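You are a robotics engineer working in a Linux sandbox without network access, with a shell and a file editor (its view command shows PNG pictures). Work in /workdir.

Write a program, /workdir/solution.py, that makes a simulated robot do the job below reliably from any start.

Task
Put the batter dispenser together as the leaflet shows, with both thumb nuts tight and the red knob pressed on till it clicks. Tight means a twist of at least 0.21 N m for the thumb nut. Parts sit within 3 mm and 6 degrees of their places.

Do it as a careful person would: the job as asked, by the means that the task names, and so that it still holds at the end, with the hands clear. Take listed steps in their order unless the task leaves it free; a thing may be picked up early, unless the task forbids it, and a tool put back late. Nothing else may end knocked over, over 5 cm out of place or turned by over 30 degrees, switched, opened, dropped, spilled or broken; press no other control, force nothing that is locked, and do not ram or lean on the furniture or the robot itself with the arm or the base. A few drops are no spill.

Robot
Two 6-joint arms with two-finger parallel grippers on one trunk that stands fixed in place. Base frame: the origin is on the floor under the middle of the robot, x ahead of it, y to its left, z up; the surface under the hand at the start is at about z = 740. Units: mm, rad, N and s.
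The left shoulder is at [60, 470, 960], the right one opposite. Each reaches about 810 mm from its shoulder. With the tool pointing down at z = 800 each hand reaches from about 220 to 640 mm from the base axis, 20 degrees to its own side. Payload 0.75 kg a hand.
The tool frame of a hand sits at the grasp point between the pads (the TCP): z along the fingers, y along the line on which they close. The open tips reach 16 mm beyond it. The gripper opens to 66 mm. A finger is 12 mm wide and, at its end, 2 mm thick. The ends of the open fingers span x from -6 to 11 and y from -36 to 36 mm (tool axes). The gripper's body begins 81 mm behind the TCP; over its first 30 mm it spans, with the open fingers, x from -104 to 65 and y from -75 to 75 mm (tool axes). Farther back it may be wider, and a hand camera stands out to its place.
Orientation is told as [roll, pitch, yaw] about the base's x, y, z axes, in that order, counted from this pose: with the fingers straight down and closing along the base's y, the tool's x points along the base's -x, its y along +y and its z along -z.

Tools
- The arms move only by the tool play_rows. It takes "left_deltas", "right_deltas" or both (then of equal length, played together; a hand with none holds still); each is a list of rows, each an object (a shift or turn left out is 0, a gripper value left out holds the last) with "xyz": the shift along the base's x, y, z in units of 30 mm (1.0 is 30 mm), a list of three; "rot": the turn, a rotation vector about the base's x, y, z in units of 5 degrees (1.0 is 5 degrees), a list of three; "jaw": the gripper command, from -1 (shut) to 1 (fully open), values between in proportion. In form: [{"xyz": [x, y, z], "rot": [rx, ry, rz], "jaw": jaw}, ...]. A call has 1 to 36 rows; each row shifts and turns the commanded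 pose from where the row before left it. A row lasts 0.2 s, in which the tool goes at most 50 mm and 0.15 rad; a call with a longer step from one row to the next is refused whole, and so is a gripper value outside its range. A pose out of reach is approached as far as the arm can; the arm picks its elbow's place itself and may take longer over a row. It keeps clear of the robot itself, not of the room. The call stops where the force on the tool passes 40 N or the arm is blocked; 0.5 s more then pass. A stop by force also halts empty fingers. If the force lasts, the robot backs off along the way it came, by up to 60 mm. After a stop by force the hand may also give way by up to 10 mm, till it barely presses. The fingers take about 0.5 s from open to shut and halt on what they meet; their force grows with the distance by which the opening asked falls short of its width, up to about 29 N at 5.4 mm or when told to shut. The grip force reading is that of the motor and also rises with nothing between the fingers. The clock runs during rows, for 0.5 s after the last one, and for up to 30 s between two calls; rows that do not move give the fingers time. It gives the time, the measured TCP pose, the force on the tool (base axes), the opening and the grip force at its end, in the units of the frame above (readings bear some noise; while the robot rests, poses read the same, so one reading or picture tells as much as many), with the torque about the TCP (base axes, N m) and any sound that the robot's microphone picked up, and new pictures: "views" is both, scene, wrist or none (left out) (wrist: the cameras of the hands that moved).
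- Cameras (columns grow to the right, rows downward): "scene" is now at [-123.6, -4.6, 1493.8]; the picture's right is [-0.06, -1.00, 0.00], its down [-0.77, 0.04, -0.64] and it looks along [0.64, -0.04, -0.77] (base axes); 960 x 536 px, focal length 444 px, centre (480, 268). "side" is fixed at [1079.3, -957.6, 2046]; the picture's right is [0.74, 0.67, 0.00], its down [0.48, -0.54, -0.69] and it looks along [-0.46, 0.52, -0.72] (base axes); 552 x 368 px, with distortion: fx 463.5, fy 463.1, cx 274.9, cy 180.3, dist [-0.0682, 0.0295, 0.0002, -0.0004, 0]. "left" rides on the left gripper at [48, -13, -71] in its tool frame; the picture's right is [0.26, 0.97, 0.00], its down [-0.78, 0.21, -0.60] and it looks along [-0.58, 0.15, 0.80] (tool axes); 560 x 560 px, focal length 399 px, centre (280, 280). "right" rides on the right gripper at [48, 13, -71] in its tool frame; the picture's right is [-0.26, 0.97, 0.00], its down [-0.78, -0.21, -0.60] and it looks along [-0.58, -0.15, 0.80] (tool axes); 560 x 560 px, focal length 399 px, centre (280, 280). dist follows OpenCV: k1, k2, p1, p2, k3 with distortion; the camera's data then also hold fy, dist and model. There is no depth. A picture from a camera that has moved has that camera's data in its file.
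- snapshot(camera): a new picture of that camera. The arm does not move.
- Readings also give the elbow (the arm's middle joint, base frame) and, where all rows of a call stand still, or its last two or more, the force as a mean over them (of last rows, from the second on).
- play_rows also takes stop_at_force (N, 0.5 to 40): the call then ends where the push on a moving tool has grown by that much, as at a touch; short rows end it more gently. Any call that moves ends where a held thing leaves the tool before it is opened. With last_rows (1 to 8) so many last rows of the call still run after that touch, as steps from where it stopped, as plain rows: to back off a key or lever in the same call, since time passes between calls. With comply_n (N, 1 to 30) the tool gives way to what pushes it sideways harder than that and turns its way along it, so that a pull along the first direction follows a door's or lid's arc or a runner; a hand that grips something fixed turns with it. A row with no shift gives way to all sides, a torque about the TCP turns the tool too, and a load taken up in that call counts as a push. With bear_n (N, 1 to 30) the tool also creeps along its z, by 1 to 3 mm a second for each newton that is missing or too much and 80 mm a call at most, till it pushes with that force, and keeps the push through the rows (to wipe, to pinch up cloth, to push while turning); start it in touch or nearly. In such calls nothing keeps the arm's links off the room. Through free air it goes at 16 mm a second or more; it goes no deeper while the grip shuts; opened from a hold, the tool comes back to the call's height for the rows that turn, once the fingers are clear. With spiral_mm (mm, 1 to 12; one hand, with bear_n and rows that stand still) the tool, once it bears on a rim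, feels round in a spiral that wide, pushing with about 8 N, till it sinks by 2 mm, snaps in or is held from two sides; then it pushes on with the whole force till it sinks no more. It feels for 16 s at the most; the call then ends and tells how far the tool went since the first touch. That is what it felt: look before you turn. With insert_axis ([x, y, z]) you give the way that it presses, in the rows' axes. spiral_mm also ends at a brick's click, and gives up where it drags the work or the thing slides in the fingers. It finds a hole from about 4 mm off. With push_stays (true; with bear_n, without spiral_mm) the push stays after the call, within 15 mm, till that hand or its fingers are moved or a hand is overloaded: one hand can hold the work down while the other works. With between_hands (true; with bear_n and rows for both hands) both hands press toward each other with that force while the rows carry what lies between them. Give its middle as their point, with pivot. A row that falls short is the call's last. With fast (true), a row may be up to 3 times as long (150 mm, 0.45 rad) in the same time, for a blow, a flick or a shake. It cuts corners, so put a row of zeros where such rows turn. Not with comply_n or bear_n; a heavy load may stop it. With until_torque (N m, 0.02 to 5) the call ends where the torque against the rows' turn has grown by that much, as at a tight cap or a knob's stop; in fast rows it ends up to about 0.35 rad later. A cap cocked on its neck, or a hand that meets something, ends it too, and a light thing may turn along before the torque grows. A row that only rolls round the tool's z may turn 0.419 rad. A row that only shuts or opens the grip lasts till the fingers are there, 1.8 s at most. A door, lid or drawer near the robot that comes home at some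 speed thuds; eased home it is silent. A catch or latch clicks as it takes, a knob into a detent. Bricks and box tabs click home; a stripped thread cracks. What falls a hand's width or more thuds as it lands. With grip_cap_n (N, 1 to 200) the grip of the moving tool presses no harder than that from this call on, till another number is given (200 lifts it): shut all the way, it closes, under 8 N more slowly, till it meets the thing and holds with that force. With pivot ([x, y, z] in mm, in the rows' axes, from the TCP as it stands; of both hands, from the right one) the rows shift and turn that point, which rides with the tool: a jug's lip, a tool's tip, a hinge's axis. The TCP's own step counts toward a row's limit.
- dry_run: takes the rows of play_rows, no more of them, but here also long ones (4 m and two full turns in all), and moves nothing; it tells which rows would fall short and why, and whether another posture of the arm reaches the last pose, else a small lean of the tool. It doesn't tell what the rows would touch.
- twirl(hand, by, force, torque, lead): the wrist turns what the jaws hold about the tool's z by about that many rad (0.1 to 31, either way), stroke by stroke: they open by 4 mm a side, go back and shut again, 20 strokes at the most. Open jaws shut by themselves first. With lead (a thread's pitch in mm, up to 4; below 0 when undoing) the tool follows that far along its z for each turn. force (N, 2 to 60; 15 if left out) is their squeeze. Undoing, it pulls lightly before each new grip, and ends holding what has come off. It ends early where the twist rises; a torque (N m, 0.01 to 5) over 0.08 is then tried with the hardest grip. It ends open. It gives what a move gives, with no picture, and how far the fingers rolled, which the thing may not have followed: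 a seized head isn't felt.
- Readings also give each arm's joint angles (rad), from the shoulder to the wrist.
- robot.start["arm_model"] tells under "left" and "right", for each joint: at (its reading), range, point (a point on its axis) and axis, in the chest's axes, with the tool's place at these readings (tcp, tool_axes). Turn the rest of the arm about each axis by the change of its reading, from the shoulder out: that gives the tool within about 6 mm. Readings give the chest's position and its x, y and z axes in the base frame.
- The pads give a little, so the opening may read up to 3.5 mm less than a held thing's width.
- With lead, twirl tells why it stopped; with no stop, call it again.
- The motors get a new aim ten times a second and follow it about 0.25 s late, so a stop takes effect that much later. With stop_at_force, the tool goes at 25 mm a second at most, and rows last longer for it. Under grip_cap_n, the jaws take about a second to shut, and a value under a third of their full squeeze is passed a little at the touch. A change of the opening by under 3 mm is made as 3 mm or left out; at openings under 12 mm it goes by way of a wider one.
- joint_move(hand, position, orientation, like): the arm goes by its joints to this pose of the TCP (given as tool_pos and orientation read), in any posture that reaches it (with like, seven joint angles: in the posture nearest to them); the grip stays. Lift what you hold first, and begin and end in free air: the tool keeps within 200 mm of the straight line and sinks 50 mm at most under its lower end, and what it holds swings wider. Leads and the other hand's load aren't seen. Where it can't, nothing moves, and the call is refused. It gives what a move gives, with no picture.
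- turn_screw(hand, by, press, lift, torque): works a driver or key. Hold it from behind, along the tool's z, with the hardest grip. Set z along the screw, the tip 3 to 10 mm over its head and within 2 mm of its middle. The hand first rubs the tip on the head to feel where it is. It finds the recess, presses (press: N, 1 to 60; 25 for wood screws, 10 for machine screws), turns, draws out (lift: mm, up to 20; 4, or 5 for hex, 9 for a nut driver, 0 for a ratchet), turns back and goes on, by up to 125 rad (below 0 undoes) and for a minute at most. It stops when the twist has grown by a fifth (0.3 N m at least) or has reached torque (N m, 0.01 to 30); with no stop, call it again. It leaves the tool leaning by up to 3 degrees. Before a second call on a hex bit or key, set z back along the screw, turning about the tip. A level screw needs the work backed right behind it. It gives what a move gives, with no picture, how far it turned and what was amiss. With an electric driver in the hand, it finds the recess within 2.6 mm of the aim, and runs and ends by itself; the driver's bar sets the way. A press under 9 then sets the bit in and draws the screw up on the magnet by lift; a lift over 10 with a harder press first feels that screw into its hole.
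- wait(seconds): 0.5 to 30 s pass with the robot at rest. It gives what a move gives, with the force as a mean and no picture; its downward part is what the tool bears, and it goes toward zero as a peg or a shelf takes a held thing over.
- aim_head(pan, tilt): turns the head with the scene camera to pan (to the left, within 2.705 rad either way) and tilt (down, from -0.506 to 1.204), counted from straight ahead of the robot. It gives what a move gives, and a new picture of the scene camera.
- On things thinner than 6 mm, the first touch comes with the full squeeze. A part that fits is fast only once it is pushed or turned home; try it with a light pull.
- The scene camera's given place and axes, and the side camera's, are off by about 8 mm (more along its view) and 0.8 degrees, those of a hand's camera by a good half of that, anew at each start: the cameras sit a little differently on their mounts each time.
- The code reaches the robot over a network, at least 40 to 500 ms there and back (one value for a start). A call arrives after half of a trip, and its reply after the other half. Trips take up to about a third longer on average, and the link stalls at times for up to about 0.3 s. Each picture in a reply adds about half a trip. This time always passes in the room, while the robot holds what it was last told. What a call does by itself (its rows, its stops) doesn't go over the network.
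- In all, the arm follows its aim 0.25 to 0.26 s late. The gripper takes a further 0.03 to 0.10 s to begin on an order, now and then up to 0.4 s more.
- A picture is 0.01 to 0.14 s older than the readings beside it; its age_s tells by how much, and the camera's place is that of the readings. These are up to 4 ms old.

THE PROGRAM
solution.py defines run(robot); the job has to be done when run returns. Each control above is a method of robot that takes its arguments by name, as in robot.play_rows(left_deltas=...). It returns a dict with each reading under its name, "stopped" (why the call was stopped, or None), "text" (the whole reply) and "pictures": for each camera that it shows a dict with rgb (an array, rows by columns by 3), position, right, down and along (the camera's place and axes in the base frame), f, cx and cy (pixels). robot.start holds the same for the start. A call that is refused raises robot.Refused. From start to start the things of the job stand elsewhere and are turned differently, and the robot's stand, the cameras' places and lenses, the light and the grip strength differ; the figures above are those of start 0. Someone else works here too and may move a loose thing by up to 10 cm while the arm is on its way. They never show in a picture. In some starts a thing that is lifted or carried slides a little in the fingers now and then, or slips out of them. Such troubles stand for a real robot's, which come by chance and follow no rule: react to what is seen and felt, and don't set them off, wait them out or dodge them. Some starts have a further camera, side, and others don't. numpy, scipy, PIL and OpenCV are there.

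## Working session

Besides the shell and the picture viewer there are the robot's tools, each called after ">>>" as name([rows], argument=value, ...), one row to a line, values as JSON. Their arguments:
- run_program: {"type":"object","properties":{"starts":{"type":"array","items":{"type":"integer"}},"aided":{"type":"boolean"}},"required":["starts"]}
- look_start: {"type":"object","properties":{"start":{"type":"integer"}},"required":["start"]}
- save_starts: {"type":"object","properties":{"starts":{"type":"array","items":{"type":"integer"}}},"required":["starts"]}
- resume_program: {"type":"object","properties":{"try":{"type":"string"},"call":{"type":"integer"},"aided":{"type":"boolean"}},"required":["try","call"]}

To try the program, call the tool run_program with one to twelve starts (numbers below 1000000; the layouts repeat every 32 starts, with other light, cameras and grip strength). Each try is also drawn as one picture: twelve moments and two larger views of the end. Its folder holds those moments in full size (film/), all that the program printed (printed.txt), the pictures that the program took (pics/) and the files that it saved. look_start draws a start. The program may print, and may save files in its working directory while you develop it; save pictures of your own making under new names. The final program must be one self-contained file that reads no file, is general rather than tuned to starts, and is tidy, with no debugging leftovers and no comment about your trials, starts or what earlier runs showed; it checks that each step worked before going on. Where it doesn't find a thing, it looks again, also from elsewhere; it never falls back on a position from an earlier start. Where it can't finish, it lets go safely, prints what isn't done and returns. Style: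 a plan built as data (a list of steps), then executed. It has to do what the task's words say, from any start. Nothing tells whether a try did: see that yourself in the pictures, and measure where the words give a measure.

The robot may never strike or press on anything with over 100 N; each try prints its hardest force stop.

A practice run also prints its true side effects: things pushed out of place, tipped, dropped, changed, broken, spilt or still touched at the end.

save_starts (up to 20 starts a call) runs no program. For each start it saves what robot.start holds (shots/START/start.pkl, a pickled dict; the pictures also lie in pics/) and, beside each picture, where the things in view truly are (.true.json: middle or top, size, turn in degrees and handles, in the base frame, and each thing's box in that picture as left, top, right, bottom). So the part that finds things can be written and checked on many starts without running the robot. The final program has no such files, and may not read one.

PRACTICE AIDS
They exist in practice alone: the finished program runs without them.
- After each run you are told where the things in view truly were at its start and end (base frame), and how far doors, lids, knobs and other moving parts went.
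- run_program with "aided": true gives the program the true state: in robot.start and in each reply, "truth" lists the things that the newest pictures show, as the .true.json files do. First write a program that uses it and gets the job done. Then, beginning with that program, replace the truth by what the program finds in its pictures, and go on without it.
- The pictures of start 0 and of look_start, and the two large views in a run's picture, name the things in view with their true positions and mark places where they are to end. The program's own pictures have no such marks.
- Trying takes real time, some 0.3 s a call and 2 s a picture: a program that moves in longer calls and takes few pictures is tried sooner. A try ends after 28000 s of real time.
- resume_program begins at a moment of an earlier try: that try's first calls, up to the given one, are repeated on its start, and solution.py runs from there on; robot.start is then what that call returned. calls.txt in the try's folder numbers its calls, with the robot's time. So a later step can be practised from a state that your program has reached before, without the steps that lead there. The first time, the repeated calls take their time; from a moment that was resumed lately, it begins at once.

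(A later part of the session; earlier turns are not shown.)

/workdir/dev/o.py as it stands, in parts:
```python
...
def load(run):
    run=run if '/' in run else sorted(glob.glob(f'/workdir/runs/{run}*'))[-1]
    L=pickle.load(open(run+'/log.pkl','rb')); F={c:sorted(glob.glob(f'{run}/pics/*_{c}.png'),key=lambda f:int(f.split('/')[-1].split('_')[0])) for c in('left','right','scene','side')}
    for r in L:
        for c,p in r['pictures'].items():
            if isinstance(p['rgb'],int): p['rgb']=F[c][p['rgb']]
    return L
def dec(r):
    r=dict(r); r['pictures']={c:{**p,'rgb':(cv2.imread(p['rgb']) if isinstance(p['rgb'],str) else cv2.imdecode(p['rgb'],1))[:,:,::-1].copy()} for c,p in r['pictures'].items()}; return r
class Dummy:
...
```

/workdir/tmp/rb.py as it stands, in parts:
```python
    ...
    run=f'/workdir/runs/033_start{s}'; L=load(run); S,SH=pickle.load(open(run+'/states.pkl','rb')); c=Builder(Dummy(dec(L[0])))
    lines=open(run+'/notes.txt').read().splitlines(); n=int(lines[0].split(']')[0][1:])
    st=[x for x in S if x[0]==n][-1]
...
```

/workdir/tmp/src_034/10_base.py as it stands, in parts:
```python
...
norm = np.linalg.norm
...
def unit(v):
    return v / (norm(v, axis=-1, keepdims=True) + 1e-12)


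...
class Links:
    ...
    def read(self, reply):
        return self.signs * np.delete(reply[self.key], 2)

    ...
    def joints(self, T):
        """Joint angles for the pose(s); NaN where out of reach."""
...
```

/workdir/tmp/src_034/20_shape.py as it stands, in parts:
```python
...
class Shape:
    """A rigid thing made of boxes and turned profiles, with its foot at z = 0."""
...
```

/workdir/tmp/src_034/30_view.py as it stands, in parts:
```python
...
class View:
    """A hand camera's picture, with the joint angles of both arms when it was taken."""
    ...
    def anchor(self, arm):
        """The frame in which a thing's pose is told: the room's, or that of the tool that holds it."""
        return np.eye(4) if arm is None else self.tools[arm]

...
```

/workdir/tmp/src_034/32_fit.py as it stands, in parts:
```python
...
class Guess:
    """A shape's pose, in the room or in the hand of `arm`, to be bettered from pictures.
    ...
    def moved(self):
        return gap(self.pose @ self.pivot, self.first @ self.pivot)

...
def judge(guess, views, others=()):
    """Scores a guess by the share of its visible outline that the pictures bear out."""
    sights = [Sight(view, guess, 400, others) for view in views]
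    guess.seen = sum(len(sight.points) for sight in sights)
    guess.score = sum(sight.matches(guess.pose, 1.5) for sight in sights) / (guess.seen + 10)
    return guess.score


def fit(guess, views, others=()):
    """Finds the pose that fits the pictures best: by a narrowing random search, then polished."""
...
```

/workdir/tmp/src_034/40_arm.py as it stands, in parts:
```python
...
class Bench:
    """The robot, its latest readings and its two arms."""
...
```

```bash
cd /workdir && cat > tmp/v1.py <<'E'
"""per-view apparent base offset"""
exec(open('/workdir/dev/o.py').read())
np.set_printoptions(precision=1)
run=sorted(glob.glob(f'/workdir/runs/{sys.argv[1]}*'))[-1]; L=load(run); S,SH=pickle.load(open(run+'/states.pkl','rb'))
b=Bench(Dummy(dec(L[0]))); A={a.name:a for a in b.arms}
def shape(k): s=Shape(); vars(s).update(SH[k]); return s
lo,hi=int(sys.argv[2]),int(sys.argv[3]); ref=None
for i in range(lo,min(hi,len(L))):
    for h in A:
        if h not in L[i]['pictures']: continue
        later=[s for s in S if s[0]>=i] or S[-1:]; st=later[0]
        for a,(e,s) in zip(b.arms,st[1]): a.error,a.stand=e,s
        v=View(dec(L[i]),A[h]); T=[(n,shape(k),p,A.get(a)) for n,k,p,a in st[2]]
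        n,sh,p,_=[t for t in T if t[0]=='base'][0]
        if ref is None: ref=p
        oth=[(s,v.anchor(a)@q) for n,s,q,a in T if n!='base']
        g=Guess(sh,ref,[3,3,3,.3,.3,.6],(0,0,150))
        if judge(g,[v],oth)<0 or g.seen<35 or norm(v.eye-ref[:3,3]-[0,0,150])>260: continue
        s0=g.score; fit(g,[v],oth); w=unit(ref[:3,3]+[0,0,150]-v.eye)
        print(i,h[0],'hold' if v.openings[A[h]]<60 else '    ',g.moved[:3],g.doubt[:3],f'{s0:.2f}->{g.score:.2f}',g.seen,'dir',w,'q',v.joints[A[h]])
E
python3 tmp/v1.py 034_start78 345 900
```

```text
360 l      [-0.5 -2.4 -0.6] [0.3 0.4 0.5] 0.30->0.53 132 dir [ 0.4 -0.6 -0.7] q [-0.6  0.4  1.5 -0.2  0.9  0.5]
362 l      [-1.  -4.1 -2. ] [0.2 0.4 0.5] 0.32->0.58 112 dir [-0.1 -0.7 -0.7] q [-0.5  0.7  0.9 -0.5  1.5  1.3]
369 r hold [0.  0.6 1. ] [0.5 0.7 0.2] 0.28->0.53 58 dir [ 0.4  0.9 -0.3] q [ 0.8  0.8  1.1  1.1  0.4 -1.2]
371 l      [-0.3 -3.  -0.6] [0.3 0.4 0.5] 0.18->0.51 128 dir [ 0.6 -0.5 -0.7] q [-0.7  0.3  1.5 -0.   0.8  0. ]
376 l      [ 0.5 -2.1 -0.8] [0.4 0.5 0.5] 0.49->0.61 231 dir [ 0.7 -0.5 -0.5] q [-0.7  0.3  1.6  0.   1.  -0. ]
378 l      [-1.2 -3.7 -2.2] [0.3 0.5 0.5] 0.47->0.63 206 dir [-0.3 -0.8 -0.6] q [-0.5  0.9  0.5 -0.2  1.7  1.5]
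381 l      [ 0.6 -3.5 -2. ] [0.5 0.3 0.5] 0.32->0.65 220 dir [ 0.8  0.3 -0.5] q [-1.   0.7  1.   0.3  1.4 -1.4]
387 l      [-1.5 -4.9 -1.8] [0.2 0.5 0.4] 0.36->0.63 109 dir [-0.2 -0.8 -0.5] q [-0.4  0.7  1.1 -0.7  1.4  1.5]
396 l      [-0.2 -2.8 -0.7] [0.3 0.4 0.5] 0.29->0.52 130 dir [ 0.4 -0.6 -0.7] q [-0.6  0.4  1.5 -0.2  0.8  0.5]
398 l      [-0.5 -3.9 -2.1] [0.3 0.5 0.5] 0.34->0.54 105 dir [-0.1 -0.7 -0.7] q [-0.5  0.7  0.9 -0.5  1.5  1.3]
405 r hold [-0.6  1.4  1. ] [0.3 0.4 0.2] 0.23->0.56 70 dir [ 0.4  0.9 -0.3] q [ 0.8  0.8  1.   1.   0.5 -1.2]
407 l      [-0.1 -2.8 -0.6] [0.3 0.4 0.5] 0.25->0.52 122 dir [ 0.4 -0.6 -0.7] q [-0.6  0.4  1.5 -0.2  0.8  0.5]
410 r hold [0.7 2.3 0.1] [0.9 0.9 0.5] 0.37->0.59 59 dir [ 0.3  0.8 -0.5] q [ 0.8  0.7  1.1  1.   0.5 -1.2]
411 l      [-0.2 -2.8 -0.6] [0.3 0.4 0.5] 0.28->0.53 128 dir [ 0.4 -0.6 -0.7] q [-0.6  0.4  1.5 -0.2  0.8  0.5]
425 l hold [-0.9 -2.9 -0.9] [1.  0.5 0.8] 0.16->0.54 59 dir [ 0.4 -0.2 -0.9] q [-0.7  0.7  0.9  0.1  1.2 -0.2]
427 r      [ 0.8  1.  -0.7] [0.7 0.9 0.7] 0.60->0.62 108 dir [ 0.5  0.7 -0.5] q [ 0.8  0.4  1.4  0.3  0.6 -0.4]
429 r      [-0.7  2.2 -0.3] [0.3 0.9 0.6] 0.50->0.62 121 dir [ 0.1  0.8 -0.5] q [ 0.6  0.7  1.   0.7  1.1 -1.1]
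431 l hold [-0.7 -3.2 -1.5] [1.  0.5 0.7] 0.21->0.55 58 dir [ 0.5 -0.2 -0.9] q [-0.8  0.6  1.1  0.2  1.  -0.3]
432 r      [-0.5  1.9 -0.4] [0.3 0.9 0.7] 0.53->0.65 119 dir [ 0.1  0.8 -0.5] q [ 0.6  0.7  1.   0.7  1.1 -1.1]
437 l hold [-0.9 -2.7 -0.8] [0.7 0.5 0.7] 0.14->0.50 60 dir [ 0.4 -0.2 -0.9] q [-0.7  0.8  0.7  0.1  1.4 -0.2]
439 r      [ 1.4 -0.2 -0.5] [1.1 0.6 0.9] 0.47->0.46 107 dir [ 0.8  0.4 -0.5] q [ 1.1  0.5  1.3 -0.6  0.7  0.9]
442 r      [-0.5  2.1 -0.6] [0.3 0.9 0.7] 0.49->0.62 120 dir [ 0.1  0.8 -0.5] q [ 0.6  0.7  1.   0.7  1.1 -1.1]
452 r      [-0.6  2.  -0.2] [0.3 1.  0.7] 0.46->0.62 106 dir [ 0.1  0.8 -0.5] q [ 0.6  0.7  0.9  0.7  1.1 -1.1]
455 l hold [-0.6 -2.9 -0.9] [0.6 0.4 0.6] 0.19->0.52 73 dir [ 0.4 -0.2 -0.9] q [-0.7  0.7  0.9  0.1  1.3 -0.2]
456 r      [-0.7  2.2 -0.2] [0.3 1.  0.7] 0.47->0.62 112 dir [ 0.1  0.8 -0.5] q [ 0.6  0.7  0.9  0.7  1.1 -1.1]
471 l hold [-1.  -2.9 -0.7] [0.9 0.4 0.6] 0.15->0.52 59 dir [ 0.5 -0.2 -0.8] q [-0.8  0.5  1.3  0.2  0.9 -0.3]
473 r      [ 0.8  0.9 -0.9] [0.7 0.9 0.8] 0.58->0.62 109 dir [ 0.5  0.7 -0.5] q [ 0.8  0.4  1.4  0.3  0.6 -0.4]
475 r      [-0.8  1.9 -0.6] [0.3 1.  0.7] 0.50->0.64 111 dir [ 0.1  0.8 -0.5] q [ 0.6  0.7  0.9  0.7  1.1 -1.1]
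477 l hold [-0.9 -2.9 -0.7] [1.  0.5 0.6] 0.16->0.48 55 dir [ 0.5 -0.2 -0.8] q [-0.8  0.5  1.3  0.2  0.8 -0.3]
479 r      [-0.8  1.9  0.4] [0.3 0.9 0.4] 0.42->0.59 93 dir [ 0.1  0.9 -0.3] q [ 0.6  0.7  1.1  1.1  0.9 -1.5]
487 r      [ 0.2  0.3 -1.7] [0.4 0.6 0.6] 0.52->0.66 205 dir [ 0.5  0.7 -0.5] q [ 0.9  0.8  0.8  0.   1.3 -0.1]
491 r      [-0.   1.1 -1.4] [0.3 0.6 0.5] 0.57->0.67 221 dir [ 0.3  0.8 -0.5] q [ 0.8  0.8  0.7  0.1  1.3 -0.5]
493 l hold [-0.7 -2.5 -0.9] [0.7 0.5 0.5] 0.18->0.48 58 dir [ 0.4 -0.4 -0.8] q [-0.7  0.5  1.3 -0.1  0.8  0.1]
494 r      [-0.   0.8 -1.3] [0.3 0.6 0.5] 0.54->0.64 222 dir [ 0.3  0.8 -0.5] q [ 0.8  0.8  0.7  0.1  1.3 -0.5]
498 r      [-0.2  0.1  0.6] [1.2 0.5 0.5] 0.54->0.58 109 dir [ 0.9 -0.1 -0.3] q [ 1.3  1.   0.6 -1.1  1.3  1.5]
508 r      [ 1.3  0.4 -0.3] [0.8 0.7 0.6] 0.54->0.60 117 dir [ 0.7  0.6 -0.4] q [ 1.   0.4  1.5 -0.3  0.4  0.4]
511 r      [ 1.1  0.  -0.3] [0.8 0.7 0.6] 0.50->0.59 114 dir [ 0.7  0.6 -0.4] q [ 1.   0.4  1.5 -0.3  0.4  0.4]
513 r      [-0.5  1.9 -0.6] [0.3 0.8 0.5] 0.56->0.62 162 dir [ 0.1  0.9 -0.4] q [ 0.6  0.7  1.1  0.7  1.  -1.2]
524 r      [ 0.   1.7 -0.7] [0.4 1.  0.8] 0.46->0.55 94 dir [ 0.3  0.8 -0.5] q [ 0.7  0.5  1.3  0.6  0.8 -0.9]
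527 l hold [-0.3 -2.3 -0.5] [0.3 0.4 0.4] 0.26->0.48 79 dir [ 0.6 -0.5 -0.7] q [-0.7  0.5  1.4 -0.1  0.8  0.1]
529 r      [-0.2  1.9 -0.4] [0.4 0.7 0.6] 0.41->0.60 89 dir [ 0.3  0.8 -0.5] q [ 0.7  0.6  1.1  0.5  0.8 -0.8]
545 r      [-0.1  1.4 -0.3] [0.5 1.  0.8] 0.52->0.58 100 dir [ 0.3  0.8 -0.5] q [ 0.7  0.5  1.3  0.6  0.8 -0.9]
549 r      [ 1.4 -1.   0.4] [1.1 0.4 0.4] 0.52->0.60 116 dir [ 1.  -0.1 -0.3] q [ 1.3  1.   0.6 -1.1  1.3  1.5]
551 l hold [ 0.6 -3.7 -1.9] [0.3 0.3 0.7] 0.19->0.62 35 dir [ 0.4  0.2 -0.9] q [-0.7  0.7  1.   0.   1.2 -1.5]
552 r      [ 1.2 -1.   0.5] [1.1 0.4 0.4] 0.54->0.62 114 dir [ 0.9 -0.1 -0.3] q [ 1.3  1.   0.6 -1.1  1.3  1.5]
556 r      [-0.6  1.8 -0.2] [0.4 1.2 0.4] 0.47->0.57 110 dir [ 0.1  1.  -0.3] q [ 0.5  0.6  1.3  1.1  0.9 -1.6]
561 l hold [ 2.6 -0.6 -0.8] [0.3 0.4 1.2] 0.13->0.31 33 dir [ 0.4  0.2 -0.9] q [-0.7  0.7  0.9  0.   1.3 -1.5]
562 r      [-1.3  2.1  0.5] [0.4 1.2 0.5] 0.41->0.49 95 dir [ 0.1  1.  -0.3] q [ 0.5  0.6  1.3  1.1  0.9 -1.6]
564 r      [-1.1  0.9  2.1] [0.5 2.5 0.9] 0.27->0.53 49 dir [-0.2  0.9 -0.3] q [ 0.6  1.   0.6  1.   1.  -1.3]
569 r      [ 0.2  0.4 -1.3] [0.4 0.6 0.5] 0.57->0.69 198 dir [ 0.5  0.7 -0.5] q [ 0.9  0.8  0.8  0.   1.3 -0.1]
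573 r      [ 0.1  0.7 -1.3] [0.3 0.6 0.5] 0.54->0.65 219 dir [ 0.3  0.8 -0.5] q [ 0.8  0.8  0.7  0.1  1.4 -0.5]
581 l hold [ 0.7 -3.6 -1.7] [0.3 0.3 0.9] 0.13->0.60 37 dir [ 0.4  0.3 -0.9] q [-0.8  0.7  0.9  0.   1.3 -1.5]
583 r      [-0.6  1.9  0. ] [0.4 1.2 0.5] 0.46->0.58 108 dir [ 0.1  1.  -0.3] q [ 0.5  0.6  1.3  1.1  0.9 -1.6]
587 r      [ 0.9 -0.7  0.3] [1.3 0.5 0.5] 0.47->0.53 102 dir [ 0.9  0.2 -0.3] q [ 1.3  0.6  1.3 -1.2  0.9  1.6]
625 l      [-0.2 -2.  -1.6] [0.8 0.8 0.6] 0.39->0.57 91 dir [ 0.9 -0.5 -0.2] q [-0.8  0.2  1.9 -0.1  0.8  0.5]
629 l      [ 1.  -2.3 -2.1] [0.9 0.9 0.6] 0.38->0.66 42 dir [ 0.8  0.5 -0.2] q [-1.1  0.8  0.9  0.3  1.6 -2.3]
646 l      [-0.6 -3.  -1.4] [0.3 0.5 0.4] 0.42->0.60 106 dir [ 0.3 -0.7 -0.6] q [-0.5  0.3  1.6 -0.7  0.8  1.2]
648 l      [-0.8 -4.3 -1.7] [0.4 0.7 1. ] 0.31->0.51 90 dir [-0.1 -0.7 -0.7] q [-0.4  0.7  0.7 -0.5  1.6  1.3]
657 l      [-1.2 -0.8  1.1] [0.7 1.8 1.1] 0.23->0.46 43 dir [-0.1 -0.9 -0.5] q [-0.4  0.5  1.3 -0.8  0.9  1.3]
663 l      [-0.3 -0.9 -0.5] [0.6 2.  0.7] 0.61->0.64 74 dir [ 0.4 -0.8 -0.3] q [-0.4  0.4  1.8 -1.2  1.   1.9]
666 l      [-1.2 -1.   1. ] [0.6 1.7 1. ] 0.20->0.37 53 dir [-0.1 -0.9 -0.5] q [-0.4  0.6  1.3 -0.8  0.9  1.3]
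674 r hold [ 1.8 -0.3 -0.3] [0.4 0.5 0.4] 0.30->0.49 50 dir [ 0.7  0.6 -0.4] q [ 0.9  0.9  0.8 -0.2  0.7  0.3]
676 l      [-0.6 -0.9  0.7] [0.7 1.5 1.5] 0.27->0.40 42 dir [-0.1 -0.8 -0.6] q [-0.4  0.6  1.  -0.4  1.1  0.9]
683 l      [ 0.5 -2.7 -2. ] [0.4 0.4 0.4] 0.54->0.68 229 dir [ 0.7 -0.5 -0.5] q [-0.7  0.3  1.6  0.   1.  -0. ]
685 l      [ 1.2 -2.5 -1.9] [0.5 0.3 0.5] 0.37->0.69 217 dir [ 0.8  0.3 -0.5] q [-1.   0.7  1.   0.3  1.4 -1.4]
687 l      [-0.4 -2.9 -1.9] [0.3 0.5 0.4] 0.57->0.69 193 dir [-0.1 -0.8 -0.6] q [-0.5  0.7  1.  -0.2  1.4  1.3]
692 l      [-0.  -3.7 -1.7] [0.3 0.5 0.4] 0.34->0.53 96 dir [ 0.  -0.8 -0.6] q [-0.4  0.5  1.3 -0.8  1.1  1.4]
695 l      [ 0.9 -2.8 -1.1] [0.5 0.6 0.5] 0.45->0.67 128 dir [ 0.6 -0.5 -0.6] q [-0.7  0.   1.9 -0.2  0.4  0.2]
699 l      [ 0.1 -4.2 -1.8] [0.3 0.4 0.4] 0.43->0.69 112 dir [ 0.3 -0.8 -0.6] q [-0.5  0.3  1.6 -0.8  0.8  1.2]
712 l      [ 0.2 -4.  -1.2] [0.4 0.5 0.3] 0.46->0.66 103 dir [ 0.3 -0.9 -0.4] q [-0.4  0.3  1.8 -1.3  0.8  1.8]
714 l      [ 0.1 -3.5 -1.6] [0.3 0.7 0.5] 0.38->0.56 95 dir [ 0.  -0.8 -0.6] q [-0.4  0.5  1.3 -0.8  1.1  1.4]
724 l      [-1.1 -1.5  0.1] [0.7 1.5 1.4] 0.27->0.51 36 dir [-0.2 -0.8 -0.6] q [-0.4  0.6  1.  -0.4  1.1  0.9]
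726 l      [ 0.4 -1.3  0. ] [0.5 1.3 0.3] 0.46->0.55 54 dir [ 0. -1. -0.] q [-0.2  0.7  1.5 -1.2  1.5  2.1]
734 r hold [ 2.6  0.4 -0.5] [0.3 0.3 0.3] 0.32->0.66 42 dir [ 0.7  0.6 -0.4] q [ 0.9  0.8  0.9 -0.2  0.6  0.4]
737 l      [-1.2 -1.4  0.1] [0.5 1.3 1.2] 0.34->0.55 60 dir [-0.3 -0.8 -0.6] q [-0.4  0.8  0.8 -0.4  1.4  1.1]
743 r hold [0.2 1.  1. ] [1.2 0.4 0.7] 0.40->0.49 47 dir [ 0.6  0.5 -0.6] q [ 0.9  0.8  0.8 -0.2  0.7  0.3]
745 l      [-0.5 -1.3 -0.3] [0.8 0.9 0.8] 0.46->0.63 70 dir [ 0.7 -0.5 -0.5] q [-0.7  0.   2.  -0.5  0.4  0.7]
749 l      [-0.9 -1.4  0.3] [0.6 1.4 1.3] 0.29->0.53 43 dir [-0.2 -0.8 -0.6] q [-0.4  0.6  1.  -0.4  1.1  0.9]
763 l hold [-0.9 -2.1 -0.4] [0.8 0.9 1.3] 0.27->0.50 43 dir [-0.  -0.6 -0.8] q [-0.6  0.7  0.9 -0.1  1.2  0.2]
765 r      [-0.   1.2  0.5] [0.8 1.9 1. ] 0.34->0.57 67 dir [ 0.   0.8 -0.6] q [ 0.7  0.9  0.7  0.5  1.  -0.7]
770 r      [ 0.6  0.8 -0.9] [0.5 0.6 0.6] 0.59->0.67 197 dir [ 0.5  0.7 -0.5] q [ 0.9  0.8  0.8  0.   1.3 -0.1]
774 r      [ 0.2  1.8 -1.7] [0.3 0.7 0.6] 0.60->0.68 209 dir [ 0.3  0.8 -0.5] q [ 0.8  0.8  0.7  0.1  1.4 -0.5]
776 l hold [-0.4 -2.1 -0.1] [1.  0.8 1.5] 0.15->0.50 33 dir [ 0.  -0.6 -0.8] q [-0.6  0.7  0.9  0.   1.2 -0.1]
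778 r      [-0.1  1.9  0.5] [0.6 1.6 1. ] 0.27->0.55 66 dir [ 0.   0.8 -0.6] q [ 0.7  0.9  0.6  0.5  1.  -0.7]
782 r      [0.9 0.  0.8] [1.3 0.4 0.4] 0.36->0.68 79 dir [ 0.9 -0.1 -0.4] q [ 1.2  1.   0.7 -1.   0.9  1.3]
788 l hold [-0.7 -2.  -0.4] [0.9 0.7 1.4] 0.21->0.50 34 dir [-0.  -0.6 -0.8] q [-0.6  0.7  0.9  0.1  1.2 -0.1]
791 r      [0.3 1.2 0.1] [0.9 1.5 1. ] 0.40->0.53 62 dir [ 0.3  0.7 -0.7] q [ 0.8  0.7  0.9  0.2  0.7 -0.3]
794 r      [ 0.8 -0.   0.7] [1.2 0.4 0.4] 0.38->0.68 81 dir [ 0.9 -0.1 -0.4] q [ 1.2  1.   0.7 -1.   0.9  1.3]
807 r      [-0.3  1.1  2. ] [0.6 2.1 0.7] 0.16->0.51 58 dir [-0.2  0.9 -0.3] q [ 0.6  1.   0.6  1.   1.  -1.3]
811 r      [ 1.7 -0.1  0.8] [1.2 0.4 0.4] 0.27->0.66 68 dir [ 0.9 -0.1 -0.4] q [ 1.2  1.   0.7 -1.   0.9  1.3]
815 r      [1.2 0.  0.8] [1.2 0.4 0.4] 0.31->0.65 70 dir [ 0.9 -0.1 -0.4] q [ 1.2  1.   0.7 -1.   0.9  1.3]
818 r      [-0.1  1.1  1.9] [0.6 2.2 0.7] 0.23->0.56 59 dir [-0.2  0.9 -0.3] q [ 0.6  1.   0.6  1.   1.  -1.3]
886 r      [0.1 1.  1.7] [0.6 2.3 0.6] 0.22->0.58 59 dir [-0.2  0.9 -0.3] q [ 0.6  1.   0.6  1.   1.  -1.3]
```

```bash
cd /workdir && cat > tmp/v2.py <<'E'
"""inter-arm disagreement at the base: survey views, cup/post phase, top phase"""
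exec(open('/workdir/dev/o.py').read())
np.set_printoptions(precision=1)
def shape(k): s=Shape(); vars(s).update(SH[k]); return s
for name in sys.argv[1:]:
    run=sorted(glob.glob(f'/workdir/runs/{name}*'))[-1]; L=load(run); S,SH=pickle.load(open(run+'/states.pkl','rb'))
    b=Bench(Dummy(dec(L[0]))); A={a.name:a for a in b.arms}
    done=[int(l[1:l.index(']')]) for l in open(run+'/notes.txt') if 'DONE' in l]
    out=[]
    for lo,hi,z in[(1,done[0],20),(done[1],done[4],30),(done[5],done[8],150)]:
        res={h:[] for h in A}; ref=None
        for i in range(lo,hi):
            for h in A:
                if h not in L[i]['pictures']: continue
                st=[s for s in S if s[0]>=max(i,done[0])][0 if i>done[0] else 0]
                if i<=done[0]: st=[s for s in S if s[0]<=done[0]][-1]
                for a,(e,s) in zip(b.arms,st[1]): a.error,a.stand=e,s
                v=View(dec(L[i]),A[h]); T=[(n,shape(k),p,A.get(a)) for n,k,p,a in st[2]]
                n,sh,p,_=[t for t in T if t[0]=='base'][0]
                if ref is None: ref=p
                oth=[(s,v.anchor(a)@q) for n,s,q,a in T if n!='base']
                g=Guess(sh,ref,[3,3,3,.3,.3,.6],(0,0,z))
                if judge(g,[v],oth)<0 or g.seen<50 or norm(v.eye-ref[:3,3]-[0,0,z])>(400 if lo==1 else 260): continue
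                fit(g,[v],oth)
                if g.score>.45: res[h].append(g.moved[:3])
        m={h:np.median(r,0) if r else np.zeros(3)*np.nan for h,r in res.items()}
        out.append(f"{m['left']-m['right']} ({len(res['left'])},{len(res['right'])})")
    print(name,ref[:2,3],*out,flush=True)
E
(python3 tmp/v2.py 034_start78 034_start68 034_start89 034_start37 034_start38 > tmp/r1.txt 2>&1 & python3 tmp/v2.py 034_start40 034_start41 034_start42 034_start45 034_start47 > tmp/r2.txt 2>&1; wait); cat tmp/r1.txt tmp/r2.txt; grep -h workplace runs/034_*/notes.txt
```

```text
034_start78 [460.2 -12. ] [ 1.7 -2.5 -0.9] (7,1) [-1.  -3.2 -1.8] (5,18) [-0.6 -4.3 -0.4] (19,21)
034_start68 [462.3 -48.3] [0.2 1.6 0.2] (6,3) [-0.7  1.1  0.8] (11,11) [-1.3  1.4  2.3] (14,3)
034_start89 [439.8 -25.1] [-0.3  0.2  0.1] (8,7) [-0.4 -0.1 -1.2] (8,3) [ 0.3 -0.5  0.2] (9,6)
034_start37 [426.7 -35.6] [ 0.3  0.7 -0.2] (5,8) [-0.2  0.9 -0.9] (8,9) [-0.1  0.4 -1.8] (10,3)
034_start38 [422.8 -21.5] [ 0.  -0.3  1. ] (16,28) [1.2 0.2 1. ] (6,11) [0.9 0.8 1.3] (13,4)
034_start40 [431.4 -24.2] [-0.1  0.   0.1] (4,8) [0.1 1.  1.6] (9,2) [0.5 0.1 1.9] (9,2)
034_start41 [448.9 -45.4] [-0.  -0.7 -0.1] (3,6) [-0.1 -2.2 -0.2] (7,5) [ 1.2 -3.3  0.3] (10,3)
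034_start42 [444.6 -38.3] [ 0.1 -0.9 -0.6] (1,8) [ 0.9 -0.5  0.7] (9,7) [ 0.2 -3.4  0.7] (10,2)
034_start45 [437.3 -22.2] [-0.5 -0.6 -0.3] (5,6) [-1.   0.1  1.3] (8,2) [-0.4 -1.   1.5] (10,5)
034_start47 [461.  -34.6] [ 0.4 -0.9  0.4] (8,7) [ 0.5 -1.1 -1.2] (9,3) [ 0.3 -2.3 -0.2] (9,5)
[68] workplace [51.43 -1.74  0.79] 0.74 0.35
[66] workplace [-44.96 -47.44   0.63] 0.7 0.31
[68] workplace [  1.18 -50.8   -0.81] 0.74 0.38
[68] workplace [58.05  0.27  0.06] 0.74 0.36
[68] workplace [ 52.44 -48.8   -1.54] 0.78 0.36
[68] workplace [54.18  1.63 -1.2 ] 0.76 0.36
[68] workplace [-3.12 51.06  0.92] 0.75 0.36
[68] workplace [48.18 99.44 -0.43] 0.7 0.39
[68] workplace [43.44 97.47 -0.88] 0.71 0.48
[68] workplace [-3.62 52.02  0.57] 0.74 0.34
```

```bash
cd /workdir && awk -F'[][]' '$2>=985' runs/034_start38/notes.txt | grep -v "maybe" | cut -c1-150 | head -60;  awk -F'[][]' '$2>=270 && $2<=305' runs/034_start68/notes.txt | cut -c1-150; python3 tmp/see.py 034_start38 1008-1016:rod:35:125 1030-1038:rod:35:125
```

```text
[989] turn 26.4 0.75 0.25 [-0.2   0.11 -0.12] stopped in row 4 (right hand): the torque grew by the amount
[995] refit base 1 [-0.47  0.31  0.01 -0.03 -0.03 -0.13] [0.37 0.39 0.4  0.12 0.12 0.22] 0.71 187
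[995] refit nut 1.7 [ 0.18 -0.01 -0.5  -0.11  0.75  0.  ] [0.16 0.18 0.27 1.24 1.36 5.41] 0.78 360
[995]   lined [-0.15 -0.47 -0.25  0.04 -0.01 -0.01] [-0.1  -0.13  0.02  0.3  -0.71 -0.01] [0.12 0.17 0.42 0.79 0.89 3.18]
[995] sits nut True [ 0.24  0.48 -6.39  0.15  0.05  0.01]
[995] DONE tighten the second thumb nut
[995] carry knob right 1.92 [-0.   -1.02 20.89] 20.0
[999] refit knob 1 [ 0.72  0.75  0.29 -0.25  0.35  0.12] [0.14 0.31 0.65 2.53 1.61 3.05] 0.83 103
[1004] gripped knob 28.5 [-0.91 -0.72 -1.41 -0.13  0.23 -0.12]
[1006] refit knob 1.7 [ 0.52  0.34 -0.49  0.06  0.05 -0.01] [0.2  0.19 0.42 1.2  2.18 1.29] 0.78 64
[1015] refit rod 1 [ 0.61  0.04  0.26  0.11  0.82 -0.  ] [0.72 0.73 0.41 0.47 0.41 0.1 ] 0.37 135
[1017] TROUBLE the rod is not where it was
[1025] refit base 2 [ 0.84  0.88  0.54  0.02 -0.02  0.33] [0.27 0.23 0.23 0.11 0.1  0.22] 0.71 537
[1026] STOPPED right False None
[1031] refit rod 1 [-0.59 -0.55 -0.33 -0.09 -0.96  0.  ] [0.43 0.22 0.38 0.13 0.29 0.1 ] 0.53 175
[1031] refit knob 10 [-0.31 -1.12 -2.33  0.37  2.9  -0.24] [0.27 0.24 0.21 2.15 2.51 3.  ] 0.62 149
[1031]   lined [-0.25 -0.07  0.25 -0.03 -0.06 -0.  ] [ 0.22 -0.37  0.08  0.07  0.26 -0.06] [0.32 0.28 0.42 0.95 1.72 0.99]
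[1036] refit rod 1 [ 0.7  -0.39  0.08  0.86  1.23 -0.  ] [0.73 0.74 0.42 0.48 0.42 0.1 ] 0.38 144
[1038] TROUBLE the rod is not where it was
[1042] refit knob 1.7 [ 0.06  0.77  1.38  0.01 -1.88  0.07] [0.25 0.2  0.5  1.23 2.13 1.29] 0.65 63
[1060] found knob 0.58 [285.01  76.59 753.6   -0.     1.3 ]
[1060] sought knob [284.95  75.42 753.35] 3 True
[1069] refit base 2 [-0.73 -0.35 -1.26 -0.03 -0.07 -0.22] [0.23 0.22 0.16 0.1  0.09 0.17] 0.79 501
[1069] carry knob right 1.83 [-1.28  2.21 20.57] 10.0
[1072] refit knob 1 [-0.73 -0.65 -0.7  -0.38  0.36  0.01] [0.19 0.49 0.69 2.49 1.48 3.18] 0.84 101
[1076] gripped knob 28.5 [ 0.65 -0.31  1.05  0.12 -0.21 -0.02]
[1078] refit knob 1.7 [ 0.06  0.49 -0.71 -0.16  0.01  0.02] [0.37 0.22 0.37 1.2  2.48 1.3 ] 0.81 64
[1088] refit rod 1 [0.37 0.27 0.14 0.01 1.09 0.  ] [0.54 0.47 0.4  0.31 0.4  0.1 ] 0.53 155
[1088] refit knob 4 [ 0.41  0.53 -0.29 -1.55  3.49  0.35] [0.23 0.22 0.26 1.27 1.81 1.97] 0.55 212
[1088]   lined [-0.56 -0.28 -0.09  0.25 -0.83  0.  ] [ 0.05  0.67  0.28 -0.06 -2.09  0.01] [0.17 0.14 0.25 0.8  1.09 0.99]
[1093] hover [ 0.82  1.25  3.3   0.11 -0.18  0.18]
[1094] peck [ 0.51  2.82  0.38  0.67 -0.2   0.11] [4.2 5.  5.5]
[1095] scrub [-0.51  1.98 -3.37  0.1   0.17 -0.51] [-1.9 -2.6 -1.2]
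[1097] refit rod 1 [ 0.2  -0.12  0.02 -0.06 -0.07 -0.  ] [0.49 0.43 0.78 0.55 0.59 0.1 ] 0.42 49
[1101] TROUBLE the rod is not where it was
[1109] refit base 2 [ 0.89 -0.16  0.97  0.04  0.1   0.18] [0.28 0.31 0.26 0.11 0.1  0.21] 0.69 535
[1116] refit rod 1 [-0.22  0.3   0.22 -0.21 -0.13  0.  ] [0.58 0.49 0.39 0.3  0.37 0.1 ] 0.58 200
[1116] refit knob 1.0 [-0.83  0.09  0.15  0.03  0.24  0.  ] [0.26 0.3  0.26 0.91 1.61 1.  ] 0.52 214
[1116]   lined [-0.28 -0.09 -0.1   0.05 -0.07 -0.  ] [-0.33  0.62  0.05  0.25 -1.13 -0.07] [0.3  0.22 0.42 0.83 1.27 0.99]
[1119] hover [-0.1   0.18  4.31 -0.03 -0.06 -0.1 ]
[1120] peck [ 0.26  0.24 -3.16  0.34 -0.14  0.01] [0.8 0.9 0. ]
[1122] refit rod 1 [-0.46 -0.35 -0.11  0.17 -0.6   0.  ] [0.49 0.47 0.78 0.57 0.54 0.1 ] 0.49 51
[1122] refit knob 1.7 [ 1.2   0.61  0.04 -0.1   0.44 -0.01] [0.34 0.21 0.37 1.21 2.49 1.3 ] 0.8 64
[1122]   lined [-0.04 -0.01 -0.01 -0.09 -0.13 -0.  ] [ 0.03  0.61 -0.04 -0.14 -0.03  0.03] [0.24 0.16 0.25 0.91 1.76 1.  ]
[1122] sits knob True [ 1.05 -0.6  -0.9   0.26  0.47  0.  ]
[1125] refit rod 1 [ 0.02 -0.01  0.01 -0.08 -0.16  0.  ] [0.52 0.51 0.78 0.6  0.57 0.1 ] 0.42 49
[1125] refit knob 1.7 [ 0.91 -0.05 -5.24 -0.08 -0.41 -0.  ] [0.39 0.33 0.54 2.25 2.53 5.41] 0.86 101
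[1125]   lined [ 0.    0.    0.01 -0.04 -0.07 -0.  ] [ 0.13  0.1  -0.24 -0.25  0.34 -0.  ] [0.24 0.22 0.35 1.45 1.6  3.18]
[1125] sits knob True [ 1.53 -0.26 -5.48 -0.34 -0.07 -0.  ]
[1125] DONE set the red knob on the rod
[1125] press right 0.46 0.0
[1129] pressing [ 0.62  0.45  4.62  0.08 -0.15  0.09] [-0.5  -0.36 -4.   -0.07  0.12 -0.07] [4.8 6.  2.6]
[1130] pressing [ 1.31  1.93 -0.92  0.33 -0.2   0.08] [-1.54 -1.91 -8.   -0.33  0.28 -0.13] [6.4 9.4 9. ]
[1131] pressing [-0.29  0.26 -1.1   0.33 -0.49  0.04] [ -1.31  -2.11 -12.    -0.6    0.67  -0.16] [0.8 0.4 3.1]
[1132] pressing [-0.48  0.44 -1.81  0.55 -0.01 -0.18] [ -0.93  -2.46 -16.    -1.04   0.68  -0.02] [-5.7 -6.9  6.2]
[1133] pressing [ 0.8   0.64 -1.54  0.35 -0.36 -0.09] [ -1.57  -2.97 -20.    -1.32   0.97   0.05] [-2.1 -2.8 10.7]
[1134] HEARD snap
[1135] DONE press the knob till it clicks
[273] refit base 1 [-0.28  0.31  0.08 -0.01 -0.01 -0.03] [0.33 0.32 0.53 0.14 0.12 0.21] 0.62 118
[273] refit funnel 1.7 [-0.37 -0.22 -1.76 -0.06  0.05  0.28] [0.17 0.18 0.14 0.15 0.17 0.34] 0.67 374
[273]   lined [-0.38  0.01 -0.13  0.   -0.04  0.06] [-0.31  0.16  0.36  0.21 -0.18 -0.07] [0.23 0.35 0.4  0.23 0.21 0.29]
[273] sits funnel True [ 0.15 -0.26 -1.36  0.15 -0.09  0.18]
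[273] DONE hang the funnel on the studs
[273] carry rod right 4.08 [  1.78  -3.08 116.21] 50.0
[277] refit rod 1 [ 0.11 -0.06 -0.04 -0.27 -0.02 -0.01] [0.26 0.49 0.37 0.67 0.37 3.18] 0.79 142
[282] gripped rod 6.8 [-0.24  0.77  0.16  0.1  -0.08 -0.23]
[284] refit rod 1.7 [-0.85  0.14 -0.05  0.14 -0.91 -0.16] [0.6  0.34 1.36 1.07 1.93 0.97] 0.32 99
[292] refit base 1 [-0.14  0.17  0.49 -0.06  0.04  0.09] [0.34 0.42 0.2  0.11 0.11 0.24] 0.63 194
[292] refit rod 10 [11.34  0.8  13.84 -0.11  0.67  0.17] [0.19 0.2  0.23 2.45 0.27 2.01] 0.59 421
[292]   lined [ 0.23  0.01  0.09 -0.04  0.06  0.02] [ 0.22  0.14 -0.14 -0.16 -0.08  0.17] [0.53 0.31 0.6  0.78 0.31 0.66]
[294] TROUBLE the rod has shifted
[300] refit base 1 [-0.64  0.14  0.4  -0.05  0.05  0.07] [0.27 0.36 0.18 0.11 0.1  0.19] 0.67 242
[300] refit rod 1.0 [-0.19 -0.32 -0.16 -0.44  0.01  0.59] [0.22 0.17 0.23 0.78 0.27 0.65] 0.65 432
[300]   lined [ 0.32 -0.36 -0.04  0.    0.04 -0.02] [-0.01 -0.04  0.03 -0.19  0.17  0.23] [0.53 0.23 0.6  0.78 0.35 0.66]
[302] hover [ 0.81 -1.62  2.19 -0.32 -0.07 -0.23]
[303] peck [-0.73 -0.36 -3.97 -0.01 -0.16  0.25] [-6.6 -5.6 -5.2]
[304] peck [ 0.4  -0.32 -8.09 -0.01 -0.14 -0.07] [4.9 4.5 0.9]
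```

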